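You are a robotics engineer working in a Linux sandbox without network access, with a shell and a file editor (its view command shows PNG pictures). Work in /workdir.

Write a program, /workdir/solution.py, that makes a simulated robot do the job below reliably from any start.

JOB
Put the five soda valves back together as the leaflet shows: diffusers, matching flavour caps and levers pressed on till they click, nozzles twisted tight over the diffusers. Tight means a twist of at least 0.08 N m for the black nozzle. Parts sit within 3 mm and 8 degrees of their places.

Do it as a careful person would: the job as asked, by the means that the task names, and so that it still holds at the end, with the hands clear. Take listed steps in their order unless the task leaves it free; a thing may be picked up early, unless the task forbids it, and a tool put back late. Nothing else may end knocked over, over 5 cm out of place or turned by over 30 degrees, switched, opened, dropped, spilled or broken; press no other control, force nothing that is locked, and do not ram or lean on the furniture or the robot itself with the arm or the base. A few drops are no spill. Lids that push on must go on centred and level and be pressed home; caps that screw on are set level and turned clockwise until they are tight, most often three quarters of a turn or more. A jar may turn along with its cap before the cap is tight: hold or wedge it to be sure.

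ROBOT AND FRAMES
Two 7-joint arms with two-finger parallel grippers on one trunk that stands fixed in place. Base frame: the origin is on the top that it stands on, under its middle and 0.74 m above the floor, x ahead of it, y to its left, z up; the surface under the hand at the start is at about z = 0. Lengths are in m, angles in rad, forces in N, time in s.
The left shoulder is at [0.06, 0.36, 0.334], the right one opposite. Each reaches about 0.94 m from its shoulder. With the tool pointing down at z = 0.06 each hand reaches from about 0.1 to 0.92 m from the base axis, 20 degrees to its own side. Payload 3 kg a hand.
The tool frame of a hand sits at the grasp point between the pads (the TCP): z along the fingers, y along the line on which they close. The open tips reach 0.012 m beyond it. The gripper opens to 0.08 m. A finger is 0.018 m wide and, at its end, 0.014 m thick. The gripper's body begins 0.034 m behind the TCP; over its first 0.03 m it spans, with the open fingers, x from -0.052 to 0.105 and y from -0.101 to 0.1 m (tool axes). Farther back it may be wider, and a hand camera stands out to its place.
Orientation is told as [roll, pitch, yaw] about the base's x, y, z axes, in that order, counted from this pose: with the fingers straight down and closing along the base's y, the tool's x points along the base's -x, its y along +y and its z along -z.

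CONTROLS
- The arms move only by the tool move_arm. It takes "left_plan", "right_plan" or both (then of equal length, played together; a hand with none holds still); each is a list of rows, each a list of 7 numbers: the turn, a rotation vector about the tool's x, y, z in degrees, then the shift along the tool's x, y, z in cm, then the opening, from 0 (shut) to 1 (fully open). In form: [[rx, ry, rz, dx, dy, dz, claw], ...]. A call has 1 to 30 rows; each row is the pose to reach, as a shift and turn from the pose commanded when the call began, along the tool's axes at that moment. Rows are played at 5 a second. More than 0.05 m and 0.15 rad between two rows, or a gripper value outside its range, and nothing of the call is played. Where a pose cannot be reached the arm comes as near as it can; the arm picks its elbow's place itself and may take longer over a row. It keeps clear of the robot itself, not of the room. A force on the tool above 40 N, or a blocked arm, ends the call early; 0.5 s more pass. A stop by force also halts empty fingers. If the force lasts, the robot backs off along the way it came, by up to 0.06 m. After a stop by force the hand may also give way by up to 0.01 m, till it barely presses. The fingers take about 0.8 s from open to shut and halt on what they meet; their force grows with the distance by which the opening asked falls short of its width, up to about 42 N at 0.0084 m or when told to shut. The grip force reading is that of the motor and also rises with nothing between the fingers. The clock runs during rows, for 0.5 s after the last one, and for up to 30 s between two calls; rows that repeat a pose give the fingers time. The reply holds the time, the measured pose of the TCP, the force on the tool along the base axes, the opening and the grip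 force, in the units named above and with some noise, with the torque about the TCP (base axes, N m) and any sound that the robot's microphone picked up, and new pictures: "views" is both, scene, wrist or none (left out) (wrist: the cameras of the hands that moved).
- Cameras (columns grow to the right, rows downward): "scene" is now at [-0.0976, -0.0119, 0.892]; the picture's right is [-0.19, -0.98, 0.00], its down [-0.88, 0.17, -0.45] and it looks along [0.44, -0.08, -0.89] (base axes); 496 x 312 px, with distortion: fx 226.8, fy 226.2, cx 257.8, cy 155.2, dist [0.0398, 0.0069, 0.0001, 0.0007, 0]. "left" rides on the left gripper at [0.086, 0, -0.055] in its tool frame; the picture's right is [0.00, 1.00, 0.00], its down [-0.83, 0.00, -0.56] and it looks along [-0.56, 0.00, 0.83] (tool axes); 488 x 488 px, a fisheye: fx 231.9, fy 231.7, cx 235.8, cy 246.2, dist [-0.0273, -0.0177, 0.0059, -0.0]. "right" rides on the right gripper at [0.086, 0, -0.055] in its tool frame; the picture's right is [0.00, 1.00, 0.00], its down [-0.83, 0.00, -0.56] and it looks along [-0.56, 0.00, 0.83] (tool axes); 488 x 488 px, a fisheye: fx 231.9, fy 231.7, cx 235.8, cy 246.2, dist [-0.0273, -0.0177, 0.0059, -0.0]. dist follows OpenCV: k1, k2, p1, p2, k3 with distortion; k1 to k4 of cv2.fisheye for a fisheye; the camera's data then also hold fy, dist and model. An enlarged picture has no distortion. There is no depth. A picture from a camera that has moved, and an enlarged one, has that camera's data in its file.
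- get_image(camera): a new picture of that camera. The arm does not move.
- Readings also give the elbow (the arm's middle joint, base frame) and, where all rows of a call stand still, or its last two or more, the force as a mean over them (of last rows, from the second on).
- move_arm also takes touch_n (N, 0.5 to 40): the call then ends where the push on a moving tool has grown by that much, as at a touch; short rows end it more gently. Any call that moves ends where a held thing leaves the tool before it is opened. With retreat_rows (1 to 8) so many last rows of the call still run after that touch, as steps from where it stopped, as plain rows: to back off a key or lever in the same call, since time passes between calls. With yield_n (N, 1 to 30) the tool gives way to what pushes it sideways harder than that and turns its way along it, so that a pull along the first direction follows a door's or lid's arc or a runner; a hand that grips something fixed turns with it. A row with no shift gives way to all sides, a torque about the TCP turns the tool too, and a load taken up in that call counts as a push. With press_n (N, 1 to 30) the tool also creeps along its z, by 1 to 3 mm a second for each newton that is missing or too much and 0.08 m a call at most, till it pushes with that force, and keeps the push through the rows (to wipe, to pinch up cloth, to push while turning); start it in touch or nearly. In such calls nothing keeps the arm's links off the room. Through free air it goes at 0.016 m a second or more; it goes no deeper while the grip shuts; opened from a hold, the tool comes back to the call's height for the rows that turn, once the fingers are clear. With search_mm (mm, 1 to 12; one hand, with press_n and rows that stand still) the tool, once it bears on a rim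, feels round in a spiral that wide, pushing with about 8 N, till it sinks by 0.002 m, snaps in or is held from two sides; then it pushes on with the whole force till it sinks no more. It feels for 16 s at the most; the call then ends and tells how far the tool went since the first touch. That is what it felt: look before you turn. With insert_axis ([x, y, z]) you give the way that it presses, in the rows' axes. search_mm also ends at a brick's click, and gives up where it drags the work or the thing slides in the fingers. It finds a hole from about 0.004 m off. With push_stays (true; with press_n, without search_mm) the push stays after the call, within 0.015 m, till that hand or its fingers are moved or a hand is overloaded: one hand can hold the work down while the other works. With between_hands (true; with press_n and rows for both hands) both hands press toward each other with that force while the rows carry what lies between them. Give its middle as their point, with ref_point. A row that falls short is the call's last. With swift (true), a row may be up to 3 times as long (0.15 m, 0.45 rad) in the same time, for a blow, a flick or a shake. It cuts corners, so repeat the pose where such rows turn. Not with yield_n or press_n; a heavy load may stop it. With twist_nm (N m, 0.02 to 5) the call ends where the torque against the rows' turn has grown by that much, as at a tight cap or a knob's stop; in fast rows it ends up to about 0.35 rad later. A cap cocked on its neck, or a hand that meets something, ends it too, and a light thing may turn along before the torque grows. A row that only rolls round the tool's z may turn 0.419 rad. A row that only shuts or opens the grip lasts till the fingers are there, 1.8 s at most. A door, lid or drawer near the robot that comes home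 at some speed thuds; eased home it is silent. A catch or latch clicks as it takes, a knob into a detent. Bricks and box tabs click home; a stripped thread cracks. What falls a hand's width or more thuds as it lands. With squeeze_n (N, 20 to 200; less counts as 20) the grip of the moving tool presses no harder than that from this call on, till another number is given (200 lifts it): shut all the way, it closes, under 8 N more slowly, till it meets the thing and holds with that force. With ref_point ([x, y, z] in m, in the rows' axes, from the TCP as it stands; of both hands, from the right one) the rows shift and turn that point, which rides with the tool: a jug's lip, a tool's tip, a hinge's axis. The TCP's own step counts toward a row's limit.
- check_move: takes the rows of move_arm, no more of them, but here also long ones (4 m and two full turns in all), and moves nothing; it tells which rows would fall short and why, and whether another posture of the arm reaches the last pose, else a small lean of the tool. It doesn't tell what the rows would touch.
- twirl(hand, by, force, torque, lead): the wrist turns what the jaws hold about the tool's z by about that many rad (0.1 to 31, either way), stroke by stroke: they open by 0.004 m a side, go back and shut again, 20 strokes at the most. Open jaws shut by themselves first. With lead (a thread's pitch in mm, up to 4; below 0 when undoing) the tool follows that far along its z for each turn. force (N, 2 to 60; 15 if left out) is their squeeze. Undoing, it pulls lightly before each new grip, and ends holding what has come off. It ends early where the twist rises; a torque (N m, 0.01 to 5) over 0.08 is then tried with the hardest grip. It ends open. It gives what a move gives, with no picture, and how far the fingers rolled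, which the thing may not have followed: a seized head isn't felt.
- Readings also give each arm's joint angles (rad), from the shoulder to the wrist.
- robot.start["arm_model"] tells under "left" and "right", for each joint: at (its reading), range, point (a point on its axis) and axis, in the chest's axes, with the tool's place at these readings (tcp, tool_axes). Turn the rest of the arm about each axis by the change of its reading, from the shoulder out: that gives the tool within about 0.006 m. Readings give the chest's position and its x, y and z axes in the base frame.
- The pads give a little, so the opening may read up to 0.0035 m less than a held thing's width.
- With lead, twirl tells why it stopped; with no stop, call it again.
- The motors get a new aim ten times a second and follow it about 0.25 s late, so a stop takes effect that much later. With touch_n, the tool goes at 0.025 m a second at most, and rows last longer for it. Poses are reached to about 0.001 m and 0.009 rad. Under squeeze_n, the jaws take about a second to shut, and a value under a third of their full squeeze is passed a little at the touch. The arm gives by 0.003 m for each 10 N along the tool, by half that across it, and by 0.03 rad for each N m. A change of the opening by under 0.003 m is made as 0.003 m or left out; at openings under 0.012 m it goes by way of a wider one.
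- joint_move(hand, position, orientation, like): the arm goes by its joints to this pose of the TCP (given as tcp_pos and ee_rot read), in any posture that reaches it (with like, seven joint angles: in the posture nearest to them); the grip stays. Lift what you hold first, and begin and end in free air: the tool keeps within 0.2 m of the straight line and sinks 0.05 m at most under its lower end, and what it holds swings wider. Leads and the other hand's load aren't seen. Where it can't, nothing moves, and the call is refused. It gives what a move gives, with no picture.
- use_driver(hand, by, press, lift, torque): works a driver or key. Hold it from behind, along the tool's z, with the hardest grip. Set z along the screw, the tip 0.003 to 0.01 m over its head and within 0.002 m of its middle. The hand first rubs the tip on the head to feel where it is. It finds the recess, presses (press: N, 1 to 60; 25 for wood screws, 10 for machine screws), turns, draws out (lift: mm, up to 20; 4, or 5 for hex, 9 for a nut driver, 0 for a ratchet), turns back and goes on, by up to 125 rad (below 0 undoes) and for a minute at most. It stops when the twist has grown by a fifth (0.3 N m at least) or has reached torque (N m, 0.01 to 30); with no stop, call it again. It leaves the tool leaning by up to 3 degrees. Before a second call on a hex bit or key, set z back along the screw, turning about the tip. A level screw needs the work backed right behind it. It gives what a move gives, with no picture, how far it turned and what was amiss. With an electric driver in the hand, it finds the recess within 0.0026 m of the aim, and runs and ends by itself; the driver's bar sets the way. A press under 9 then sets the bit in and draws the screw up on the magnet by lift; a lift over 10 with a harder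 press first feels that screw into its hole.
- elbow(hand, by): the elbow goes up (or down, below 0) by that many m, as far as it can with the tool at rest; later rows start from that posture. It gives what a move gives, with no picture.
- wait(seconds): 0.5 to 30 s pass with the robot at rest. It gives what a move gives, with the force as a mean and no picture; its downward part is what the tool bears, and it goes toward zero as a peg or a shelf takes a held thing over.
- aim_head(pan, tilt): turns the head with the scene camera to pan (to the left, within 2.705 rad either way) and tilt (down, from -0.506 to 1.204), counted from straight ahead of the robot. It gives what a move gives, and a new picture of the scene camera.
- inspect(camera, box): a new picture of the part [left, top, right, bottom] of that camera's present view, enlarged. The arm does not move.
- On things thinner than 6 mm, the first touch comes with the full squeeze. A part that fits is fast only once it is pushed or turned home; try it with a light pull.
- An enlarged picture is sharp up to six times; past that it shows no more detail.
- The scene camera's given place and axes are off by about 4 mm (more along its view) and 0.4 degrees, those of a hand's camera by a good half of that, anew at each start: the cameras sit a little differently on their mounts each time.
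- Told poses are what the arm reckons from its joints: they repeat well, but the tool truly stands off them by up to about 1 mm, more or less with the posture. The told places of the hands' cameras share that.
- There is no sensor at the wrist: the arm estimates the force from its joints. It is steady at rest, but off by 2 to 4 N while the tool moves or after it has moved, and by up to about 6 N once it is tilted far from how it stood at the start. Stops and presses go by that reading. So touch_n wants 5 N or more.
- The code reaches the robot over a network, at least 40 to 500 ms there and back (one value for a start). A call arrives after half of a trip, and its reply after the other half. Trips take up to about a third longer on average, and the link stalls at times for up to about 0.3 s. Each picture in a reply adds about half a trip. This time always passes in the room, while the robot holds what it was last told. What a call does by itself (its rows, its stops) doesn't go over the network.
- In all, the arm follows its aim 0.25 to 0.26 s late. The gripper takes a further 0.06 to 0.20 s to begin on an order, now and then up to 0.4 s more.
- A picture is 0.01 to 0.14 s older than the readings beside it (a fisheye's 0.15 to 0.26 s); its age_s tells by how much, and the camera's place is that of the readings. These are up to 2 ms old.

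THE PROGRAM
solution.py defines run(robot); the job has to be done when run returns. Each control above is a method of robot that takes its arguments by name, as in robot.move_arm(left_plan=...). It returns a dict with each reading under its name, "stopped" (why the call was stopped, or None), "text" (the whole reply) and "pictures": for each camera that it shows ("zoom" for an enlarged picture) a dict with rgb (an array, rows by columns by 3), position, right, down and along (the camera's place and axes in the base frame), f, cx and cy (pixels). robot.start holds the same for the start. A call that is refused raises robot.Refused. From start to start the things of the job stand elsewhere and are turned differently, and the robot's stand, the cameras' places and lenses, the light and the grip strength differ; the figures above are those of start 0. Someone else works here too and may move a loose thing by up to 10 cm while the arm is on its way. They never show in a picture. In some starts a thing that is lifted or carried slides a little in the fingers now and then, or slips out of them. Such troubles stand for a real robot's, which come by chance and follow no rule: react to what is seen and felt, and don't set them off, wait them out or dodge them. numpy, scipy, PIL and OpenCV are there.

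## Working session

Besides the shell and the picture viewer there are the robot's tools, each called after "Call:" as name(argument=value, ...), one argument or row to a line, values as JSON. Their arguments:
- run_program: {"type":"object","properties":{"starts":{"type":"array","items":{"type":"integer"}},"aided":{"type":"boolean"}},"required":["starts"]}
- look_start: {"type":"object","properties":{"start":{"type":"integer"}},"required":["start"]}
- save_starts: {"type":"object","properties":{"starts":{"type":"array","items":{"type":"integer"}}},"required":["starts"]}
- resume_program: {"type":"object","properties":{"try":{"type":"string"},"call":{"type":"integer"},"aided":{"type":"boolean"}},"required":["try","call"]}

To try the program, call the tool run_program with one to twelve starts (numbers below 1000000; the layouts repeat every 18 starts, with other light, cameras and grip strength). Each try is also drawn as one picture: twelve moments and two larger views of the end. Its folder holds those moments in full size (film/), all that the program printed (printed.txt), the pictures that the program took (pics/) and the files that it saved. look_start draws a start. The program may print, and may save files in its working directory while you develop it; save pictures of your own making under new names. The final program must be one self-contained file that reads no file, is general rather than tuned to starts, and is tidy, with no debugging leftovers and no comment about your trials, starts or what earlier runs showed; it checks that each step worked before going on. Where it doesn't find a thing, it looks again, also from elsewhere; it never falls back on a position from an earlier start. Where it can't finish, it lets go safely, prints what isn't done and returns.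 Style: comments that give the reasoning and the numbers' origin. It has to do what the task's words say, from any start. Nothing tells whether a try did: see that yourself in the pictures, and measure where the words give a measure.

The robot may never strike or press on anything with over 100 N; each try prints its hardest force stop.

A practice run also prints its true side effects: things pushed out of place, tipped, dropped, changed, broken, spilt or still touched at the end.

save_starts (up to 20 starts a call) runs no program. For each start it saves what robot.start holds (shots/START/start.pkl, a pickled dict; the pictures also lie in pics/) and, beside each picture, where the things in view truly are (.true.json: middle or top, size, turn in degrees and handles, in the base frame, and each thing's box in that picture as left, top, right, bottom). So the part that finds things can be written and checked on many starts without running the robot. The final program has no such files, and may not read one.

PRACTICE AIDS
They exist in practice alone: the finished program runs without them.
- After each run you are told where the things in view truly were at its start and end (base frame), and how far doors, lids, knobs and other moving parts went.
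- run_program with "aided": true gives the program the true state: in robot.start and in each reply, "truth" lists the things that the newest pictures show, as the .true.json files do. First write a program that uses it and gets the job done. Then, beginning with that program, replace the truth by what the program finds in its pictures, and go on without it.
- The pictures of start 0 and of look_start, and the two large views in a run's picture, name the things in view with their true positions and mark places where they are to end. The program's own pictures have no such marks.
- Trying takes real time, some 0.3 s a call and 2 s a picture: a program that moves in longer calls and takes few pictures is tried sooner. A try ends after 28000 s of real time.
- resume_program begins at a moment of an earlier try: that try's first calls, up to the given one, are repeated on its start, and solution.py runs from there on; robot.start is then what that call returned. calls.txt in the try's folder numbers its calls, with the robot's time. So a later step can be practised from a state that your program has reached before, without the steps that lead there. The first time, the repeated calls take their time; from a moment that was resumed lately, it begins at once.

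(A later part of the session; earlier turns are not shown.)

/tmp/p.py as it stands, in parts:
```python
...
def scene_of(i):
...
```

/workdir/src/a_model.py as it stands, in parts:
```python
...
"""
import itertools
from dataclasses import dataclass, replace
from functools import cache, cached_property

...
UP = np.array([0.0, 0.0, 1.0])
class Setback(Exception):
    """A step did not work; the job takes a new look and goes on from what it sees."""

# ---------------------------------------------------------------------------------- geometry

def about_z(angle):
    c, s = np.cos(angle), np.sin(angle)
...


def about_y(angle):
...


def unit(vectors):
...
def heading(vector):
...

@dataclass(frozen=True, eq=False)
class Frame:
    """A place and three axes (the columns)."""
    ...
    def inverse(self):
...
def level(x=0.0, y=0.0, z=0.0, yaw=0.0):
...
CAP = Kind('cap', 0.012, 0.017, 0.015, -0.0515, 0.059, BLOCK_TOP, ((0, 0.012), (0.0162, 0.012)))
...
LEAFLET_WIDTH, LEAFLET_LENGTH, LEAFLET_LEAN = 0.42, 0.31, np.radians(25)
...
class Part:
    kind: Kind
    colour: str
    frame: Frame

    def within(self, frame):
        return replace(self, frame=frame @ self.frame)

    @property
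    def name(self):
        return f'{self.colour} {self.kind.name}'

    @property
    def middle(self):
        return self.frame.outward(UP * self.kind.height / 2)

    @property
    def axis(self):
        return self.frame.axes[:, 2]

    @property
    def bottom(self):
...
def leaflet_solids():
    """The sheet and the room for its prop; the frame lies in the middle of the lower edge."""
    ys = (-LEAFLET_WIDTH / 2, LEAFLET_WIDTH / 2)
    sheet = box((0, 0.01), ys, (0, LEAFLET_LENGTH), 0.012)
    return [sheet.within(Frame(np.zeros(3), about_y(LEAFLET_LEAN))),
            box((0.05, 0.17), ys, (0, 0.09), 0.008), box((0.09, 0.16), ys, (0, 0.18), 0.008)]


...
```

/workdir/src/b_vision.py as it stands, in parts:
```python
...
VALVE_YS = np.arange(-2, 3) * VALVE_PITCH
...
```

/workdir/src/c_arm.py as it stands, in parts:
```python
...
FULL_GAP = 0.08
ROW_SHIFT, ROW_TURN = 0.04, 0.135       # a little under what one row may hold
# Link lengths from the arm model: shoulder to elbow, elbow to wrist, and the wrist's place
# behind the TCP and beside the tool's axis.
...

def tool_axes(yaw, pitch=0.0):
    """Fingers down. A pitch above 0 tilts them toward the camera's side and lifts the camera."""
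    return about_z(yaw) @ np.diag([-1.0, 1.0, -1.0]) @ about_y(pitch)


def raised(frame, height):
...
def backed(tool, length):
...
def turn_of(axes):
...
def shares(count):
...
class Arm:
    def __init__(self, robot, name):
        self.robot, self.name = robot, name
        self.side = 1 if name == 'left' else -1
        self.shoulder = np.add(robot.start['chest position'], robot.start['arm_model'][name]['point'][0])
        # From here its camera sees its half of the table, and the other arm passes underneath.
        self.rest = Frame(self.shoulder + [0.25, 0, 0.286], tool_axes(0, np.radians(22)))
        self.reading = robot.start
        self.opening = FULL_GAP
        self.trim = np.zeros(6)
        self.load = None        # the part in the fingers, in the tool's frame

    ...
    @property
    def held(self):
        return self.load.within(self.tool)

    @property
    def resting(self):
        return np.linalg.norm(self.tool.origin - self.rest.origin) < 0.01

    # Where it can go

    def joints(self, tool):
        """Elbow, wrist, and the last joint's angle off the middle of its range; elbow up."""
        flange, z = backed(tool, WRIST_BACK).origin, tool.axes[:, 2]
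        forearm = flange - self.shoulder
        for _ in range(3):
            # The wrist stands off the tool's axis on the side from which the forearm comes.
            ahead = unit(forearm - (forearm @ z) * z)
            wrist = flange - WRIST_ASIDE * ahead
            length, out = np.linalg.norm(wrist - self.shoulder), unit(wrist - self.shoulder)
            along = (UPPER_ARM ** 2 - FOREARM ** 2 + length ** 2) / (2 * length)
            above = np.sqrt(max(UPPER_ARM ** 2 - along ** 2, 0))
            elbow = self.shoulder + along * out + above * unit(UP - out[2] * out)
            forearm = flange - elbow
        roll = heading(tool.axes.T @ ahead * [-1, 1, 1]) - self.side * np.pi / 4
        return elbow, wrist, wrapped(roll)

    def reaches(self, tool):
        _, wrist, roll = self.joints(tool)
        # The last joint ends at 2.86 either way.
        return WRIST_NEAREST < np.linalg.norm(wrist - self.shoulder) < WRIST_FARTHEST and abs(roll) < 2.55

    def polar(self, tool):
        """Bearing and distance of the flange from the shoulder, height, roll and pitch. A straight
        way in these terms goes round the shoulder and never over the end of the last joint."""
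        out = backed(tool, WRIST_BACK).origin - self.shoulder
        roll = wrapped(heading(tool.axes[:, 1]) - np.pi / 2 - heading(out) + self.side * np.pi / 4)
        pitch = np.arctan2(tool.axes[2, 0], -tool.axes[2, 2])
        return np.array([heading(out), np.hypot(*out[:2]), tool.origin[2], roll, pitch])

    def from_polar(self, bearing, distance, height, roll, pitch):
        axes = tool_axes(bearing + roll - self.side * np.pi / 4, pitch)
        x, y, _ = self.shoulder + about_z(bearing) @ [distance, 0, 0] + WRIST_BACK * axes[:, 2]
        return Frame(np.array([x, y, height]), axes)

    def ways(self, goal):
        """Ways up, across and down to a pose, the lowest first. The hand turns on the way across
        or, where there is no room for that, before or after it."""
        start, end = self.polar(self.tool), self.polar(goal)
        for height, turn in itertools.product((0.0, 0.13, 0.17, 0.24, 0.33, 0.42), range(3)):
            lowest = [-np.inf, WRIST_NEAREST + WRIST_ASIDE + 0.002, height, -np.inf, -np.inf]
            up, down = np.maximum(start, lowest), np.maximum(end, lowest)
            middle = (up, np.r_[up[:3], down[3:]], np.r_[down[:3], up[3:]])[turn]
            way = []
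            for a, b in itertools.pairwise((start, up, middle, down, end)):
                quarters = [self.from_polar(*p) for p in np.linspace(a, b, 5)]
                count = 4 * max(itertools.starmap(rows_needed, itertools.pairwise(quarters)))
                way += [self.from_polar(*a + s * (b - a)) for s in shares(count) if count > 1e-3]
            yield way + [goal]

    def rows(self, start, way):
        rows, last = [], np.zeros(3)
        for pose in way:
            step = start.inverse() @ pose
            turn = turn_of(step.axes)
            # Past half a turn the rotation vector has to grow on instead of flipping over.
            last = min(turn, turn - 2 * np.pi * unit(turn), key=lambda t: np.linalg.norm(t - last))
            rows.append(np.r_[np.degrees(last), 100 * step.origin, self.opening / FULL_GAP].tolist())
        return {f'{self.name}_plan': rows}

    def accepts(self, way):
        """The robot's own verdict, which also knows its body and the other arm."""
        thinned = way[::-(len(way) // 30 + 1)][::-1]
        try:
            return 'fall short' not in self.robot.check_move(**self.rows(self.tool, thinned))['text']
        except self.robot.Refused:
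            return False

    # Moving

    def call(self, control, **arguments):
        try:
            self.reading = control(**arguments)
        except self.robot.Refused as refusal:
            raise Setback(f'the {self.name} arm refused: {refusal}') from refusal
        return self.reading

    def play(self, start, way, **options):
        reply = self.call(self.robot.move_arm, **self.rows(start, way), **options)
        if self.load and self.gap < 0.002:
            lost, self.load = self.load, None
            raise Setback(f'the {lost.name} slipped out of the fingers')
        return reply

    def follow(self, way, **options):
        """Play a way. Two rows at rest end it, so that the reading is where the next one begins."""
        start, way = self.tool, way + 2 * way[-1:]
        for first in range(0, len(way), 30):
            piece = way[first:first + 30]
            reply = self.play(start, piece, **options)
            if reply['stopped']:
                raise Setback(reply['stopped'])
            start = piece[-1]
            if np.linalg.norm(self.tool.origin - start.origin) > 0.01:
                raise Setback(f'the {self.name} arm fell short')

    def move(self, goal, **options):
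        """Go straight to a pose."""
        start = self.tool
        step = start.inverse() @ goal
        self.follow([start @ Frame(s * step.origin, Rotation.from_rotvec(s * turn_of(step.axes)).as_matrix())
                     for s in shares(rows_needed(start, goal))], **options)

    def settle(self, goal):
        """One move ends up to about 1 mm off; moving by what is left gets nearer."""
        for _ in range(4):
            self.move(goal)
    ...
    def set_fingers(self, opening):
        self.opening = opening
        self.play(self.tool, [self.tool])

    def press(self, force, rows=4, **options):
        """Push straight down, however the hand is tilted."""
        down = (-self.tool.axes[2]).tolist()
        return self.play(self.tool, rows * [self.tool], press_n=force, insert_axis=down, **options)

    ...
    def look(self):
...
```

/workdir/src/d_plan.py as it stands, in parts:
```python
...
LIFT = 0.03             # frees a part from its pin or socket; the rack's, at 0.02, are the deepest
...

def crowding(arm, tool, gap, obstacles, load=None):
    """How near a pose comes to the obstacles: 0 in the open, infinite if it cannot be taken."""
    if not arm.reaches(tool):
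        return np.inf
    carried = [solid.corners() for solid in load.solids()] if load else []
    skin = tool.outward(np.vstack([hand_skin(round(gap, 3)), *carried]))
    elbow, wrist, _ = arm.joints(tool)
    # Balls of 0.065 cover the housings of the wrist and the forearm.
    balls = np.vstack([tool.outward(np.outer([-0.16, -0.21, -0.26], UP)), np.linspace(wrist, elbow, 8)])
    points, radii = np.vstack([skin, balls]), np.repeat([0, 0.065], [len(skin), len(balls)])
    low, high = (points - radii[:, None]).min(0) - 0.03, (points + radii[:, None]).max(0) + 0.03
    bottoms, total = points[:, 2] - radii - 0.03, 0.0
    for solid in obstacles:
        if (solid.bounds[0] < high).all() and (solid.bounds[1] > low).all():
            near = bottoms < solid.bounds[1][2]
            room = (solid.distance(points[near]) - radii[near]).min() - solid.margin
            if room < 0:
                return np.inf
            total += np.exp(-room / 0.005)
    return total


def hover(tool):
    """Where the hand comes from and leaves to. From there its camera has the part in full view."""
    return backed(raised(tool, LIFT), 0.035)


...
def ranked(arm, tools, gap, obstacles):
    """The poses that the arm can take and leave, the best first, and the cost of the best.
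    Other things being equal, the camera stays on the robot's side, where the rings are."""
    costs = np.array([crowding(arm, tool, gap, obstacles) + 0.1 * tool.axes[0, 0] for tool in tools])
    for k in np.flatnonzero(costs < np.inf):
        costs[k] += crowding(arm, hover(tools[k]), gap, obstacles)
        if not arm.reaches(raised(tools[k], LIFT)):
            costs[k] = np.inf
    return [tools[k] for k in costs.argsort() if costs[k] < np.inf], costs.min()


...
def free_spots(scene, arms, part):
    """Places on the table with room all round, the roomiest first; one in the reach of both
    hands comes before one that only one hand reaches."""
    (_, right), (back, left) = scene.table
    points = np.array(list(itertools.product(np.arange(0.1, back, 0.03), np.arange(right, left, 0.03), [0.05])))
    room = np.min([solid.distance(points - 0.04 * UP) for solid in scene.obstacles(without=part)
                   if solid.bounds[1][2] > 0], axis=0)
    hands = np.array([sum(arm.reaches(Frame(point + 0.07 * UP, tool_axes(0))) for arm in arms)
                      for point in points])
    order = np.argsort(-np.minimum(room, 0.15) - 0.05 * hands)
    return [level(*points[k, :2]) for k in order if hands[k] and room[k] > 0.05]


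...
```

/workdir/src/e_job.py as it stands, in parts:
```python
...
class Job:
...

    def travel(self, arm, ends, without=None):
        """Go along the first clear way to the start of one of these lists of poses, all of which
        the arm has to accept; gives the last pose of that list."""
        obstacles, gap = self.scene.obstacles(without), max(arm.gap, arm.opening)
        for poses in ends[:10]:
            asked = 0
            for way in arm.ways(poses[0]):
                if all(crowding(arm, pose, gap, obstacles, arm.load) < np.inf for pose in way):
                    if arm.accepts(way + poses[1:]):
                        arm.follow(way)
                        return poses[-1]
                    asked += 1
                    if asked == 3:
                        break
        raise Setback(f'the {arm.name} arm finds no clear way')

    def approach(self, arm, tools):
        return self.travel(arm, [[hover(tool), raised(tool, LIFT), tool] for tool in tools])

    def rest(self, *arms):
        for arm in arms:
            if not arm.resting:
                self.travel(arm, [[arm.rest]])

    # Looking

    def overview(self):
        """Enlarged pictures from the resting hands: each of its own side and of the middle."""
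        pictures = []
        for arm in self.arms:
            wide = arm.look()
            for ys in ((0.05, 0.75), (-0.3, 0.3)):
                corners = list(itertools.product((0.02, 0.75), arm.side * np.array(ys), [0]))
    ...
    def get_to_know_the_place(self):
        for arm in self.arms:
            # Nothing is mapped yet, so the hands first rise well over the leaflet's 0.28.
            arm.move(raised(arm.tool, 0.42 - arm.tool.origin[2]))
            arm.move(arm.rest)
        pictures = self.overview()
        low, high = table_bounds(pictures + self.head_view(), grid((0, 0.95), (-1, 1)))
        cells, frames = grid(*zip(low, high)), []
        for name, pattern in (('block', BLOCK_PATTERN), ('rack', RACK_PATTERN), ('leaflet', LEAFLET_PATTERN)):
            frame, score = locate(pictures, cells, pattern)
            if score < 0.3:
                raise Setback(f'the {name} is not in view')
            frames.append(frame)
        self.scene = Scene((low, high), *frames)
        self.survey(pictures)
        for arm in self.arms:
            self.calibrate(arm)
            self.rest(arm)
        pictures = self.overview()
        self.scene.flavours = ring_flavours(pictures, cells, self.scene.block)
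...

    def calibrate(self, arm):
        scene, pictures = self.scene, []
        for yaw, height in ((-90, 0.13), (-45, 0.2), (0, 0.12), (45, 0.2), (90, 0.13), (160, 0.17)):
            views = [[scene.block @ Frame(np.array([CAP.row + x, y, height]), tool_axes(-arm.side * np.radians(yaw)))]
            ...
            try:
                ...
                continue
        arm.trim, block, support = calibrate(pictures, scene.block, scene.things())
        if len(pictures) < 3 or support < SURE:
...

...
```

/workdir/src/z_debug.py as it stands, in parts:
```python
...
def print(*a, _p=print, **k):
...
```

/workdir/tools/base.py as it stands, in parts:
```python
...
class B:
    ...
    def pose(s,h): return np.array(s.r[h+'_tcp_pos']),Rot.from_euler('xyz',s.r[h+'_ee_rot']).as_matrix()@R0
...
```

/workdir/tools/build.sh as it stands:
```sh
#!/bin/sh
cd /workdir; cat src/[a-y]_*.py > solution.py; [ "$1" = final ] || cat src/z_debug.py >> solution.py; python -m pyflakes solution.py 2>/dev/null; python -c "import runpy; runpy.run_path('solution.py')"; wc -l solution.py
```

View /workdir/runs/011_start2/film.png

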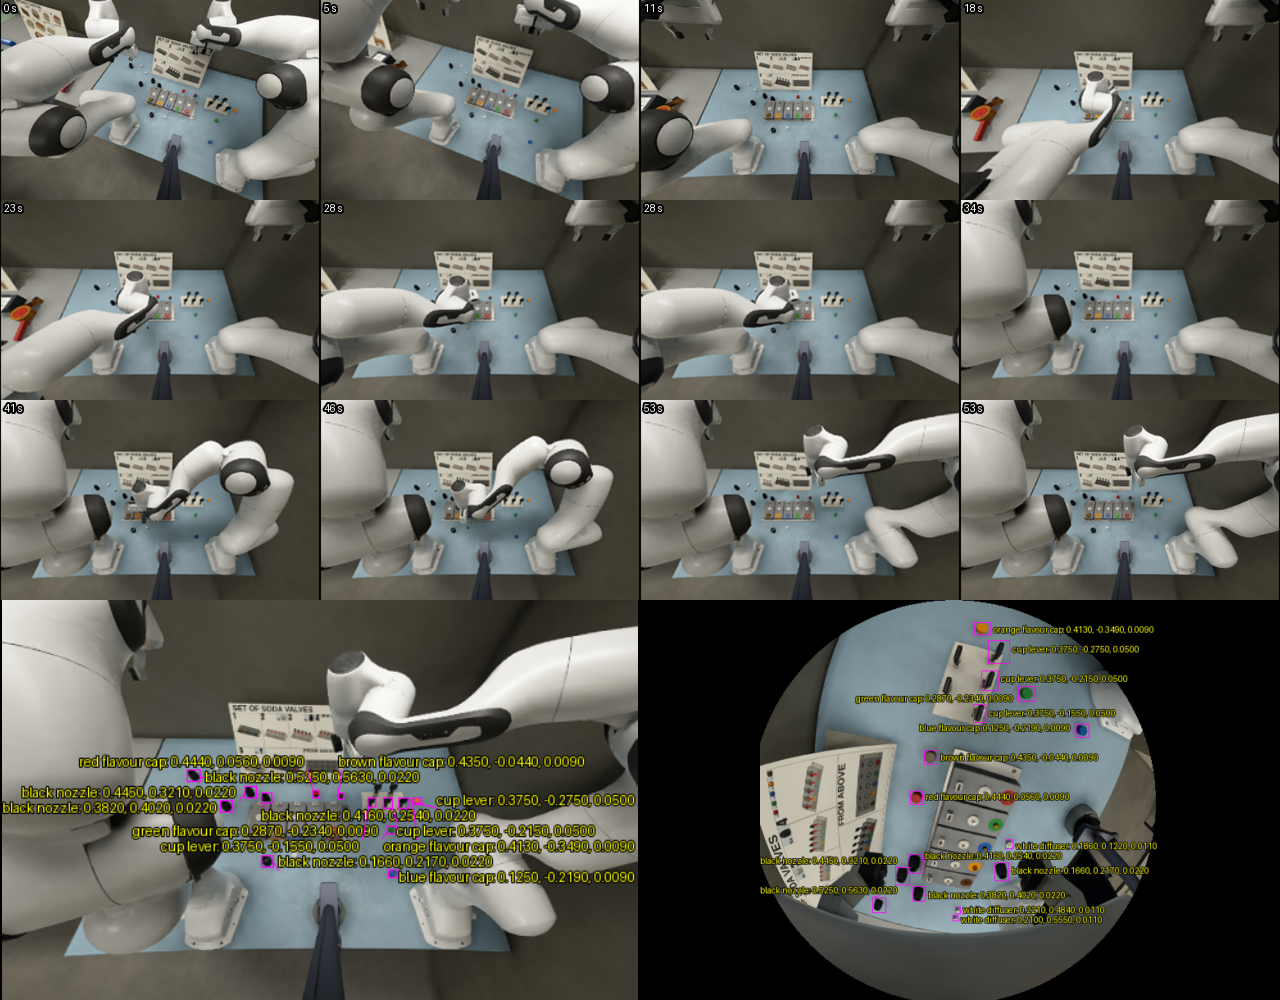

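```bash
cd /workdir && python - <<'E'
p='/workdir/src/c_arm.py'; s=open(p).read()
a=s.index('# Link lengths from the arm model'); b=s.index('def tool_axes')
s=s[:a]+'''# From the arm model. The elbow stands beside the axes of upper arm and forearm, and the wrist
# behind the TCP and beside the tool's axis.
UPPER_ARM, FOREARM, ELBOW_ASIDE, WRIST_BACK, WRIST_ASIDE = 0.316, 0.384, 0.0825, 0.207, 0.088


'''+s[b:]
a=s.index('    # Where it can go'); b=s.index('    # Moving')
s=s[:a]+'''    # Where it can go

    def links(self, angles):
        """The frames of elbow, wrist and tool for these joint angles."""
        bearing, lean, swivel, bend, twist, nod, roll = angles * self.senses
        elbow = (level(*self.shoulder, bearing) @ tilted(lean)
                 @ level(0, 0, UPPER_ARM, swivel) @ level(ELBOW_ASIDE) @ tilted(bend))
        wrist = elbow @ level(-ELBOW_ASIDE, 0, FOREARM, twist) @ tilted(nod)
        return elbow, wrist, wrist @ level(-WRIST_ASIDE, 0, WRIST_BACK, roll)

    def posture(self, tool):
        """The joint angles that reach a pose with the elbow straight up, or None."""
        upper, fore = np.hypot([UPPER_ARM, FOREARM], ELBOW_ASIDE)
        upper_kink, fore_kink = np.arctan2(ELBOW_ASIDE, [UPPER_ARM, FOREARM])
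        flange, z = backed(tool, WRIST_BACK).origin - self.shoulder, tool.axes[:, 2]
        wrist, forearm = flange, flange * [1, 1, 0]
        for _ in range(12):
            # The wrist stands on the side from which the forearm comes, and that depends on it.
            before, wrist = wrist, flange - WRIST_ASIDE * unit(forearm - (forearm @ z) * z)
            length = np.linalg.norm(wrist)
            if not 0.1 < length < upper + fore:
                return None
            at_shoulder = np.arccos((upper ** 2 + length ** 2 - fore ** 2) / (2 * upper * length))
            lean = np.arccos(wrist[2] / length) - at_shoulder - upper_kink
            bend = np.arccos((length ** 2 - upper ** 2 - fore ** 2) / (2 * upper * fore)) + upper_kink + fore_kink
            axes = about_z(heading(wrist)) @ about_y(lean + bend)
            forearm = axes[:, 2]
            if np.linalg.norm(wrist - before) < 0.0003:
                hand = axes.T @ tool.axes
                angles = self.senses * [heading(wrist), lean, 0, bend, heading(hand[:, 2]),
                                        np.arccos(hand[2, 2]), np.arctan2(hand[2, 1], -hand[2, 0])]
                low, high = self.ranges
                angles = low + (angles - low) % (2 * np.pi)
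                return angles if (angles < high).all() else None
        return None

    def posture_above(self, tool, height):
        """Over a pose; at the ends of the arm's reach, a little farther out or in."""
        out = unit((tool.origin - self.shoulder)[:2])
        postures = (self.posture(level(*shift * out, max(height - tool.origin[2], 0)) @ tool)
                    for shift in (0, 0.02, -0.02, 0.05, -0.05, -0.1))
        return next((angles for angles in postures if angles is not None), None)

    def ways(self, goal):
        """Lists of postures that lead up, across and down to a pose, the lowest way first. The
        hand turns on the way across or, where there is no room for that, before or after it."""
        for height in (0.0, 0.13, 0.17, 0.24, 0.33, 0.42):
            up, down = self.posture_above(self.tool, height), self.posture_above(goal, height)
            if up is not None and down is not None:
                for turn in (up, np.r_[up[:6], down[6]], np.r_[down[:6], up[6]]):
                    yield [self.angles, up, turn, down, self.posture(goal)]

    def rows(self, way):
        steps = [self.tool.inverse() @ pose for pose in way]
        return {f'{self.name}_plan': [
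            np.r_[np.degrees(turn_of(step.axes)), 100 * step.origin, self.opening / FULL_GAP].tolist()
            for step in steps]}

    def accepts(self, way):
        """The robot's own verdict, which also knows its body and the other arm."""
        return 'fall short' not in self.robot.check_move(**self.rows(way))['text']

'''+s[b:]
a=s.index('    def call(self, control'); b=s.index('    def move(self, goal')
s=s[:a]+'''    def call(self, control, **arguments):
        try:
            self.reading = control(**arguments)
        except self.robot.Refused as refusal:
            raise Barred(f'the {self.name} arm refused: {refusal}') from refusal
        if self.load and self.gap < 0.002:
            lost, self.load = self.load, None
            raise Setback(f'the {lost.name} slipped out of the fingers')
        return self.reading

    def swing(self, postures, goal):
        """Go by the joints. Along rows the elbow would wander outward as the hand turns."""
        stops = []
        for start, end in itertools.pairwise(postures):
            change = np.abs(end - start)
            if change.max() > 0.02:
                # In legs of 0.8 rad the tool stays as near the straight line as the control demands.
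                stops += [start + share * (end - start) for share in shares(change[:4].max() / 0.8)]
        legs = [(angles, self.links(angles)[2]) for angles in stops[:-1]] + [(postures[-1], goal)]
        for angles, tool in legs:
            orientation = Rotation.from_matrix(tool.axes @ tool_axes(0)).as_euler('xyz')
            reply = self.call(self.robot.joint_move, hand=self.name, position=tool.origin.tolist(),
                              orientation=orientation.tolist(), like=angles.tolist())
            if reply['stopped']:
                raise Setback(reply['stopped'])

    def play(self, way, **options):
        return self.call(self.robot.move_arm, **self.rows(way), **options)

    def follow(self, way, **options):
        """Two rows at rest end a way, so that the reading tells where the next one begins."""
        reply = self.play(way + 2 * way[-1:], **options)
        if reply['stopped'] or np.linalg.norm(self.tool.origin - way[-1].origin) > 0.005:
            raise Setback(reply['stopped'] or f'the {self.name} arm fell short')

'''+s[b:]
s=s.replace("self.play(self.tool, [self.tool])","self.play([self.tool])").replace("self.play(self.tool, rows * [self.tool]","self.play(rows * [self.tool]")
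s=s.replace('''        self.shoulder = np.add(robot.start['chest position'], robot.start['arm_model'][name]['point'][0])
''','''        model = robot.start['arm_model'][name]
        self.shoulder = np.add(robot.start['chest position'], model['point'][0])
        self.senses = np.resize([-self.side, 1], 7)     # the two arms count their turns mirrored
        # Some of each range is kept in hand, and elbow and wrist are never stretched straight.
        low, high = np.transpose(model['range'])
        spare = np.array([0.3, 0.1, 0.1, 0.015, 0.2, 0.1, 0.12])
        self.ranges = np.maximum(low + spare, [-np.inf, -np.inf, -np.inf, 0.9, -np.inf, 0.2, -np.inf]), high - spare
''')
s=s.replace('''    @property
    def gap(self):''','''    @property
    def angles(self):
        return np.array(self.reading[f'{self.name}_joint angles'])

    @property
    def gap(self):''')
open(p,'w').write(s)

p='/workdir/src/a_model.py'; s=open(p).read()
s=s.replace('''

# ---------------------------------------------------------------------------------- geometry''','''

class Barred(Setback):
    """The arm cannot go that way, and nothing has been touched."""


# ---------------------------------------------------------------------------------- geometry''')
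s=s.replace('''@dataclass(frozen=True, eq=False)
class Solid:''','''def tilted(angle):
    return Frame(np.zeros(3), about_y(angle))


@dataclass(frozen=True, eq=False)
class Solid:''').replace("Frame(np.zeros(3), about_y(LEAFLET_LEAN))","tilted(LEAFLET_LEAN)")
open(p,'w').write(s)

p='/workdir/src/d_plan.py'; s=open(p).read()
s=s.replace('''def crowding(arm, tool, gap, obstacles, load=None):
    """How near a pose comes to the obstacles: 0 in the open, infinite if it cannot be taken."""
    if not arm.reaches(tool):
        return np.inf
''','''def crowding(arm, angles, gap, obstacles, load=None):
    """How near a posture comes to the obstacles: 0 in the open, infinite if it cannot be taken."""
    if angles is None:
        return np.inf
    elbow, wrist, tool = arm.links(angles)
''').replace("    elbow, wrist, _ = arm.joints(tool)\n","").replace("np.linspace(wrist, elbow, 8)","np.linspace(wrist.origin, elbow.origin, 8)")
s=s.replace("crowding(arm, tool, gap, obstacles) + 0.1","crowding(arm, arm.posture(tool), gap, obstacles) + 0.1").replace("crowding(arm, hover(tools[k]), gap","crowding(arm, arm.posture(hover(tools[k])), gap").replace("if not arm.reaches(raised(tools[k], LIFT)):","if arm.posture(raised(tools[k], LIFT)) is None:")
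s=s.replace("arm.reaches(Frame(point + 0.07 * UP, tool_axes(0)))","arm.posture(Frame(point + 0.07 * UP, tool_axes(0))) is not None")
s=s.replace('''def hover(tool):''','''def is_clear(arm, postures, obstacles):
    """Whether a way is free, tried in steps that move the hand by 0.02 at the most."""
    gap = max(arm.gap, arm.opening)
    return all(crowding(arm, start + share * (end - start), gap, obstacles, arm.load) < np.inf
               for start, end in itertools.pairwise(postures)
               for share in shares((np.abs(end - start) * [35, 35, 5, 25, 12, 12, 6]).max()))


def hover(tool):''')
open(p,'w').write(s)

p='/workdir/src/e_job.py'; s=open(p).read()
a=s.index('    def travel('); b=s.index('    # Looking')
s=s[:a]+'''    def travel(self, arm, goal):
        # On the move the hand keeps 0.008 farther off things than it does at work.
        obstacles = self.scene.obstacles()
        wider = [replace(solid, margin=solid.margin + 0.008) for solid in obstacles]
        ways = list(arm.ways(goal)) if arm.posture(goal) is not None else []
        way = next((way for solids in (wider, obstacles) for way in ways if is_clear(arm, way, solids)), None)
        if not way:
            raise Barred(f'the {arm.name} arm finds no clear way')
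        arm.swing(way, goal)

    def approach(self, arm, tools):
        """Hover over the first of the poses that the arm can really get to; gives that pose."""
        for tool in tools[:10]:
            with suppress(Barred):
                self.travel(arm, hover(tool))
                if arm.accepts([raised(tool, LIFT), tool]):
                    return tool
        raise Barred(f'the {arm.name} arm does not get there')

    def rest(self, *arms):
        for arm in arms:
            if not arm.resting:
                self.travel(arm, arm.rest)

'''+s[b:]
s=s.replace("            arm.move(arm.rest)\n","            arm.swing([arm.angles, arm.posture(arm.rest)], arm.rest)\n")
a=s.index('        for yaw, height in ((-90'); b=s.index('        arm.trim, block, support')
s=s[:a]+'''        for yaw, height in ((-70, 0.07), (0, 0.13), (0, 0.05), (80, 0.07), (155, 0.1)):
            axes = tool_axes(-arm.side * np.radians(yaw))
            with suppress(Barred):
                self.approach(arm, [scene.block @ Frame(np.array([x, y, height]), axes)
                                    for y in sorted(VALVE_YS, key=abs) for x in (CAP.row, 0)])
                pictures.append(arm.look())
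'''+s[b:]
open(p,'w').write(s)
p='/workdir/src/a_model.py'; s=open(p).read()
s=s.replace("import itertools\n","import itertools\nfrom contextlib import suppress\n")
open(p,'w').write(s)
E
cat > /tmp/q.py <<'E'
exec(open('/tmp/p.py').read().split("if __name__")[0])
sc,arms=scene_of(0)
for a in arms:
    print(a.angles,a.posture(a.tool),a.links(a.angles)[2].origin-a.tool.origin,a.posture(a.rest))
    rng=np.random.default_rng(0); e=[]; t0=time.time()
    for k in range(1000):
        t=Frame(rng.uniform([0,-0.6,0],[0.7,0.6,0.3]),tool_axes(rng.uniform(-3,3),rng.uniform(-0.5,0.9))); q=a.posture(t)
        if q is not None: f=a.links(q)[2]; e.append([np.linalg.norm(f.origin-t.origin),np.abs(f.axes-t.axes).max()])
    print(len(e),np.max(e,0),time.time()-t0)
E
python /tmp/q.py; tools/build.sh
```

```text
[ 0.436  0.115  0.122  1.939 -0.016  1.089  0.564] [0.5529 0.1142 0.     1.9395 0.     1.0879 0.5539] [-0.0002 -0.0002  0.0001] [ 0.     -0.5451  0.      1.7994  0.      2.2712  0.    ]
477 [0.0002 0.    ] 0.15689921379089355
[-0.326 -0.305  0.017  2.433  0.005  1.016 -0.314] [-0.3095 -0.3059  0.      2.4323  0.      1.0151 -0.3095] [-0.0003  0.0006 -0.0008] [ 0.     -0.5451  0.      1.7994  0.      2.2712  0.    ]
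493 [0.0001 0.    ] 0.1626756191253662
1365 solution.py
```

Call:
run_program(
  starts=[2],
  aided=true,
)

```text
start 2: the program crashed; ended at 52 s after 58 calls; force stops 0; side effects: none; picture: runs/012_start2/film.png
truly, at the start (base frame, m): white diffuser middle [0.506, 0.412, 0.011], turned 57.0 degrees; white diffuser middle [0.21, 0.555, 0.011], turned -111.0 degrees; white diffuser middle [0.186, 0.122, 0.011], turned 153.0 degrees; white diffuser middle [0.221, 0.484, 0.011], turned -46.0 degrees; white diffuser middle [0.562, 0.479, 0.011], turned -135.0 degrees; black nozzle middle [0.525, 0.563, 0.022], turned 44.0 degrees; black nozzle middle [0.445, 0.321, 0.022], turned 105.0 degrees; black nozzle middle [0.166, 0.217, 0.022], turned -142.0 degrees; black nozzle middle [0.382, 0.402, 0.022], turned -19.0 degrees; black nozzle middle [0.416, 0.254, 0.022], turned 29.0 degrees; brown flavour cap middle [0.435, -0.044, 0.009], turned 72.0 degrees; orange flavour cap middle [0.413, -0.349, 0.009], turned -40.0 degrees; blue flavour cap middle [0.125, -0.219, 0.009], turned -131.0 degrees; green flavour cap middle [0.287, -0.234, 0.009], turned -19.0 degrees; red flavour cap middle [0.444, 0.056, 0.009], turned 17.0 degrees; cup lever middle [0.375, -0.155, 0.05], turned -90.0 degrees
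truly, at the end (base frame, m): white diffuser middle [0.506, 0.412, 0.011], turned 57.0 degrees; white diffuser middle [0.21, 0.555, 0.011], turned -111.0 degrees; white diffuser middle [0.186, 0.122, 0.011], turned 153.0 degrees; white diffuser middle [0.221, 0.484, 0.011], turned -46.0 degrees; white diffuser middle [0.562, 0.479, 0.011], turned -135.0 degrees; black nozzle middle [0.525, 0.563, 0.022], turned 44.0 degrees; black nozzle middle [0.445, 0.321, 0.022], turned 105.0 degrees; black nozzle middle [0.166, 0.217, 0.022], turned -142.0 degrees; black nozzle middle [0.382, 0.402, 0.022], turned -19.0 degrees; black nozzle middle [0.416, 0.254, 0.022], turned 29.0 degrees; brown flavour cap middle [0.435, -0.044, 0.009], turned 72.0 degrees; orange flavour cap middle [0.413, -0.349, 0.009], turned -40.0 degrees; blue flavour cap middle [0.125, -0.219, 0.009], turned -131.0 degrees; green flavour cap middle [0.287, -0.234, 0.009], turned -19.0 degrees; red flavour cap middle [0.444, 0.056, 0.009], turned 17.0 degrees; cup lever middle [0.375, -0.155, 0.05], turned -90.0 degrees
calls 58 clock 51.6 real 44
Traceback (most recent call last):
  File "solution.py", line 1363, in run
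    try: _run(_Spy(robot))
         ~~~~^^^^^^^^^^^^^
  File "solution.py", line 1297, in run
    job.run()
    ~~~~~~~^^
  File "solution.py", line 1097, in run
    self.next_step(kind)
    ~~~~~~~~~~~~~~^^^^^^
  File "solution.py", line 1200, in next_step
    transfer = plan(self.scene, self.arms, kind)
  File "solution.py", line 1331, in new
    t = _t.time(); r = old(*a, **k); _LOG.append((name, _S['n'], _freeze(a), _freeze(r), _S['truth'])); _say(name, tell(a, r), '%.1fs' % (_t.time() - t)); return r
                                                                                                                   ~~~~^^^^^^
  File "solution.py", line 1357, in <lambda>
    _wrap('plan', lambda a, r: r and f"{r.part.name} {r.part.middle[:2]} {r.arm.name} valve {r.valve} to {r.target.origin} grips {len(r.grips)} pitch {np.degrees(r.arm.polar(r.grips[0])[4]):.0f} cost {r.cost:.2f}")
                                                                                                                                                                  ^^^^^^^^^^^
AttributeError: 'Arm' object has no attribute 'polar'. Did you mean: 'play'?
```

```bash
cd /workdir && sed -i 's/np.degrees(r.arm.polar(r.grips\[0\])\[4\])/np.degrees(np.arcsin(r.grips[0].axes[2,0]))/' src/z_debug.py && tools/build.sh; wc -l src/*; cut -c1-200 runs/012_start2/trace.txt | tail -32
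```

```text
1365 solution.py
  328 src/a_model.py
  356 src/b_vision.py
  210 src/c_arm.py
  179 src/d_plan.py
  226 src/e_job.py
   66 src/z_debug.py
 1365 total
[4 8s]    . joint r {'position': [0.5130140843141096, -0.22220594935611668, 0.5503160397146866], 'orientation': [-0.0783033161177621, 0.1776287178347966, -0.009625727576653795], 'like': [0.2515, -0.09
[5 9s]    . joint r {'position': [0.3099, -0.36, 0.6202], 'orientation': [0.0, 0.3839724354387526, 0.0], 'like': [0.0, -0.5450969972379827, 0.0, 1.7994155862315386, 0.0, 2.2712465000349895, 0.0]} [0.3
[14 11s] table_bounds (array([ 0.   , -0.538]), array([0.744, 0.774])) 0.7s
[14 11s] locate [0.314 0.12  0.   ] 0.000 0.81 0.4s
[14 11s] locate [ 0.402 -0.216  0.   ] 0.026 0.63 0.5s
[14 11s] locate [0.512 0.156 0.   ] -0.026 0.81 0.7s
[14 11s] find_parts ['black nozzle [0.52  0.558]', 'blue cap [ 0.124 -0.218]', 'black nozzle [0.164 0.218]', 'red cap [0.44  0.054]', 'white diffuser [0.206 0.554]', 'white diffuser [0.562 0.478]', 'o
[15 16s]    . joint l {'position': [0.4217774510609456, 0.248818479962763, 0.35511092846408876], 'orientation': [0.15099788539997108, 0.11659104533927112, 0.6178909111895831], 'like': [0.2982597485930
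[16 18s]    . joint l {'position': [0.314, 0.188000000000001, 0.135], 'orientation': [0.0, 0.0, 1.2217304763960304], 'like': [0.5950530155135492, -0.28854341846108356, 0.0, 3.0171828309996997, 0.0, 0.
[19 19s]    . joint l {'position': [0.3140467895630282, 0.18802240191225011, 0.13469972673657932], 'orientation': [0.0, -0.0030000000000001137, 1.2230000000000003], 'like': [0.5949635870770966, -0.286
[20 21s]    . joint l {'position': [0.2625, 0.120000000000001, 0.195], 'orientation': [0.0, 0.0, 0.0], 'like': [0.8696985766086667, -0.49410946906265174, 0.0, 2.9649533176841083, 0.0, 0.67074880496833
[23 22s]    . joint l {'position': [0.2625, 0.120000000000001, 0.115], 'orientation': [0.0, 0.0, 0.0], 'like': [0.8696985766086667, -0.17670446774520077, 0.0, 2.994427825611713, 0.0, 0.323869295723280
[26 23s]    . joint l {'position': [0.2623527963214921, 0.1200604882941229, 0.11509990583001214], 'orientation': [-4.0375688903360185e-16, -0.002000000000000224, -0.0029999999999994107], 'like': [0.86
[27 26s]    . joint l {'position': [0.2625, 0.120000000000001, 0.135], 'orientation': [0.0, 0.0, -1.3962634015954636], 'like': [0.8696985766086667, -0.2656768936053455, 0.0, 2.9950233077794124, 0.0, 0
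[30 28s]    . joint l {'position': [0.2625, 0.120000000000001, 0.165], 'orientation': [0.0, 0.0, -2.7052603405912103], 'like': [0.8696985766086667, -0.3880304665823986, 0.0, 2.9858223286339074, 0.0, 0
[32 28s] calibrate 5 views trim [ 0.0015  0.0007  0.0006 -0.0044  0.0049 -0.0042] block [0.3149 0.1208 0.0001] 0.0035 sup 1.00 0.5s
[33 31s]    . joint l {'position': [0.392526068804448, 0.205062302360843, 0.37756261443863126], 'orientation': [-0.1545987782014654, 0.11474873102048666, -1.3625096607159217], 'like': [0.4349532500941
[34 33s]    . joint l {'position': [0.3099, 0.36, 0.6202], 'orientation': [0.0, 0.3839724354387526, 0.0], 'like': [0.0, -0.5450969972379827, 0.0, 1.7994155862315386, 0.0, 2.2712465000349895, 0.0]} [0.
[35 36s]    . joint r {'position': [0.4374715144861185, -0.1092457742167048, 0.4180733598746769], 'orientation': [-0.1038512358225365, 0.15760044062834844, -0.00636979306876307], 'like': [0.5857514395
[36 38s]    . joint r {'position': [0.2633712821676262, 0.12058389932057109, 0.195], 'orientation': [0.0, 0.0, 0.0035437935434615695], 'like': [1.1702956854586741, 0.12059089508852572, 0.0, 2.30636193
[39 38s]    . joint r {'position': [0.2627884953827401, 0.12070480148822375, 0.19479996251163345], 'orientation': [-0.003000000000000074, -0.0020000000000000018, 0.00299999999999951], 'like': [1.17202
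[40 39s]    . joint r {'position': [0.2633712821676262, 0.12058389932057109, 0.115], 'orientation': [0.0, 0.0, 0.0035437935434615695], 'like': [1.1702956854586741, 0.29244642620342276, 0.0, 2.32439028
[43 40s]    . joint r {'position': [0.26372211935972456, 0.11989064632998546, 0.11570001883999681], 'orientation': [-0.002000000000000091, 0.0, 0.0030000000000000747], 'like': [1.1692425624973493, 0.2
[44 43s]    . joint r {'position': [0.2633712821676262, 0.12058389932057109, 0.135], 'orientation': [0.0, 0.0, 1.3998071951389253], 'like': [1.1702956854586741, 0.24613635205888684, 0.0, 2.32474790525
[47 46s]    . joint r {'position': [0.2633712821676262, 0.12058389932057109, 0.165], 'orientation': [0.0, 0.0, 2.7088041341346725], 'like': [1.1702956854586737, 0.18068784103963287, 0.0, 2.31919272607
[49 46s] calibrate 4 views trim [ 0.001  -0.0004 -0.001   0.0011 -0.0027 -0.002 ] block [0.3137 0.1199 0.    ] -0.0010 sup 1.00 0.4s
[50 47s]    . joint r {'position': [0.2632424531827943, 0.12008217778874992, 0.165100089079488], 'orientation': [0.0020000000000000018, 0.0020000000000000018, 2.7119999999999997], 'like': [1.170482562
[51 50s]    . joint r {'position': [0.44470430337756306, -0.10537514597958644, 0.4028747907399039], 'orientation': [0.1340485236434522, 0.1393029116404676, 1.3644098445361506], 'like': [0.585241281166
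[52 52s]    . joint r {'position': [0.3099, -0.36, 0.6202], 'orientation': [0.0, 0.3839724354387526, 0.0], 'like': [0.0, -0.5450969972379827, 0.0, 1.7994155862315386, 0.0, 2.2712465000349895, 0.0]} [0
[58 52s] ring_flavours ['red', 'green', 'blue', 'orange', 'brown'] 0.2s
[58 52s] find_parts ['black nozzle [0.166 0.22 ]', 'black nozzle [0.53 0.57]', 'black nozzle [0.444 0.324]', 'white diffuser [0.21  0.558]', 'white diffuser [0.22  0.486]', 'blue cap [ 0.126 -0.218]',
[58 52s] PRINT calls 58 clock 51.6 real 44
```

Call:
run_program(
  starts=[2],
  aided=true,
)

```text
start 2: the program ran to its end; ended at 188 s after 162 calls; force stops 0; side effects: none; picture: runs/013_start2/film.png
truly, at the start (base frame, m): white diffuser middle [0.506, 0.412, 0.011], turned 57.0 degrees; white diffuser middle [0.21, 0.555, 0.011], turned -111.0 degrees; white diffuser middle [0.186, 0.122, 0.011], turned 153.0 degrees; white diffuser middle [0.221, 0.484, 0.011], turned -46.0 degrees; white diffuser middle [0.562, 0.479, 0.011], turned -135.0 degrees; black nozzle middle [0.525, 0.563, 0.022], turned 44.0 degrees; black nozzle middle [0.445, 0.321, 0.022], turned 105.0 degrees; black nozzle middle [0.166, 0.217, 0.022], turned -142.0 degrees; black nozzle middle [0.382, 0.402, 0.022], turned -19.0 degrees; black nozzle middle [0.416, 0.254, 0.022], turned 29.0 degrees; brown flavour cap middle [0.435, -0.044, 0.009], turned 72.0 degrees; orange flavour cap middle [0.413, -0.349, 0.009], turned -40.0 degrees; blue flavour cap middle [0.125, -0.219, 0.009], turned -131.0 degrees; green flavour cap middle [0.287, -0.234, 0.009], turned -19.0 degrees; red flavour cap middle [0.444, 0.056, 0.009], turned 17.0 degrees; cup lever middle [0.375, -0.155, 0.05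], turned -90.0 degrees
truly, at the end (base frame, m): white diffuser middle [0.542, 0.47, 0.011], turned 51.0 degrees; white diffuser middle [0.315, 0.12, 0.067], turned -124.0 degrees; white diffuser middle [0.315, 0.256, 0.067], turned 166.0 degrees; white diffuser middle [0.221, 0.484, 0.011], turned -46.0 degrees; white diffuser middle [0.315, -0.016, 0.067], turned -90.0 degrees; black nozzle middle [0.525, 0.563, 0.022], turned 44.0 degrees; black nozzle middle [0.445, 0.321, 0.022], turned 105.0 degrees; black nozzle middle [0.166, 0.217, 0.022], turned -142.0 degrees; black nozzle middle [0.382, 0.402, 0.022], turned -19.0 degrees; black nozzle middle [0.416, 0.254, 0.022], turned 29.0 degrees; brown flavour cap middle [0.435, -0.044, 0.009], turned 72.0 degrees; orange flavour cap middle [0.413, -0.349, 0.009], turned -40.0 degrees; blue flavour cap middle [0.125, -0.219, 0.009], turned -131.0 degrees; green flavour cap middle [0.287, -0.234, 0.009], turned -19.0 degrees; red flavour cap middle [0.444, 0.056, 0.009], turned 17.0 degrees; cup lever middle [0.375, -0.155, 0.05], turned -90.0 degrees
Looking again: the white diffuser is not where it was
Not finished: no recovery yet
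calls 162 clock 187.5 real 133
```

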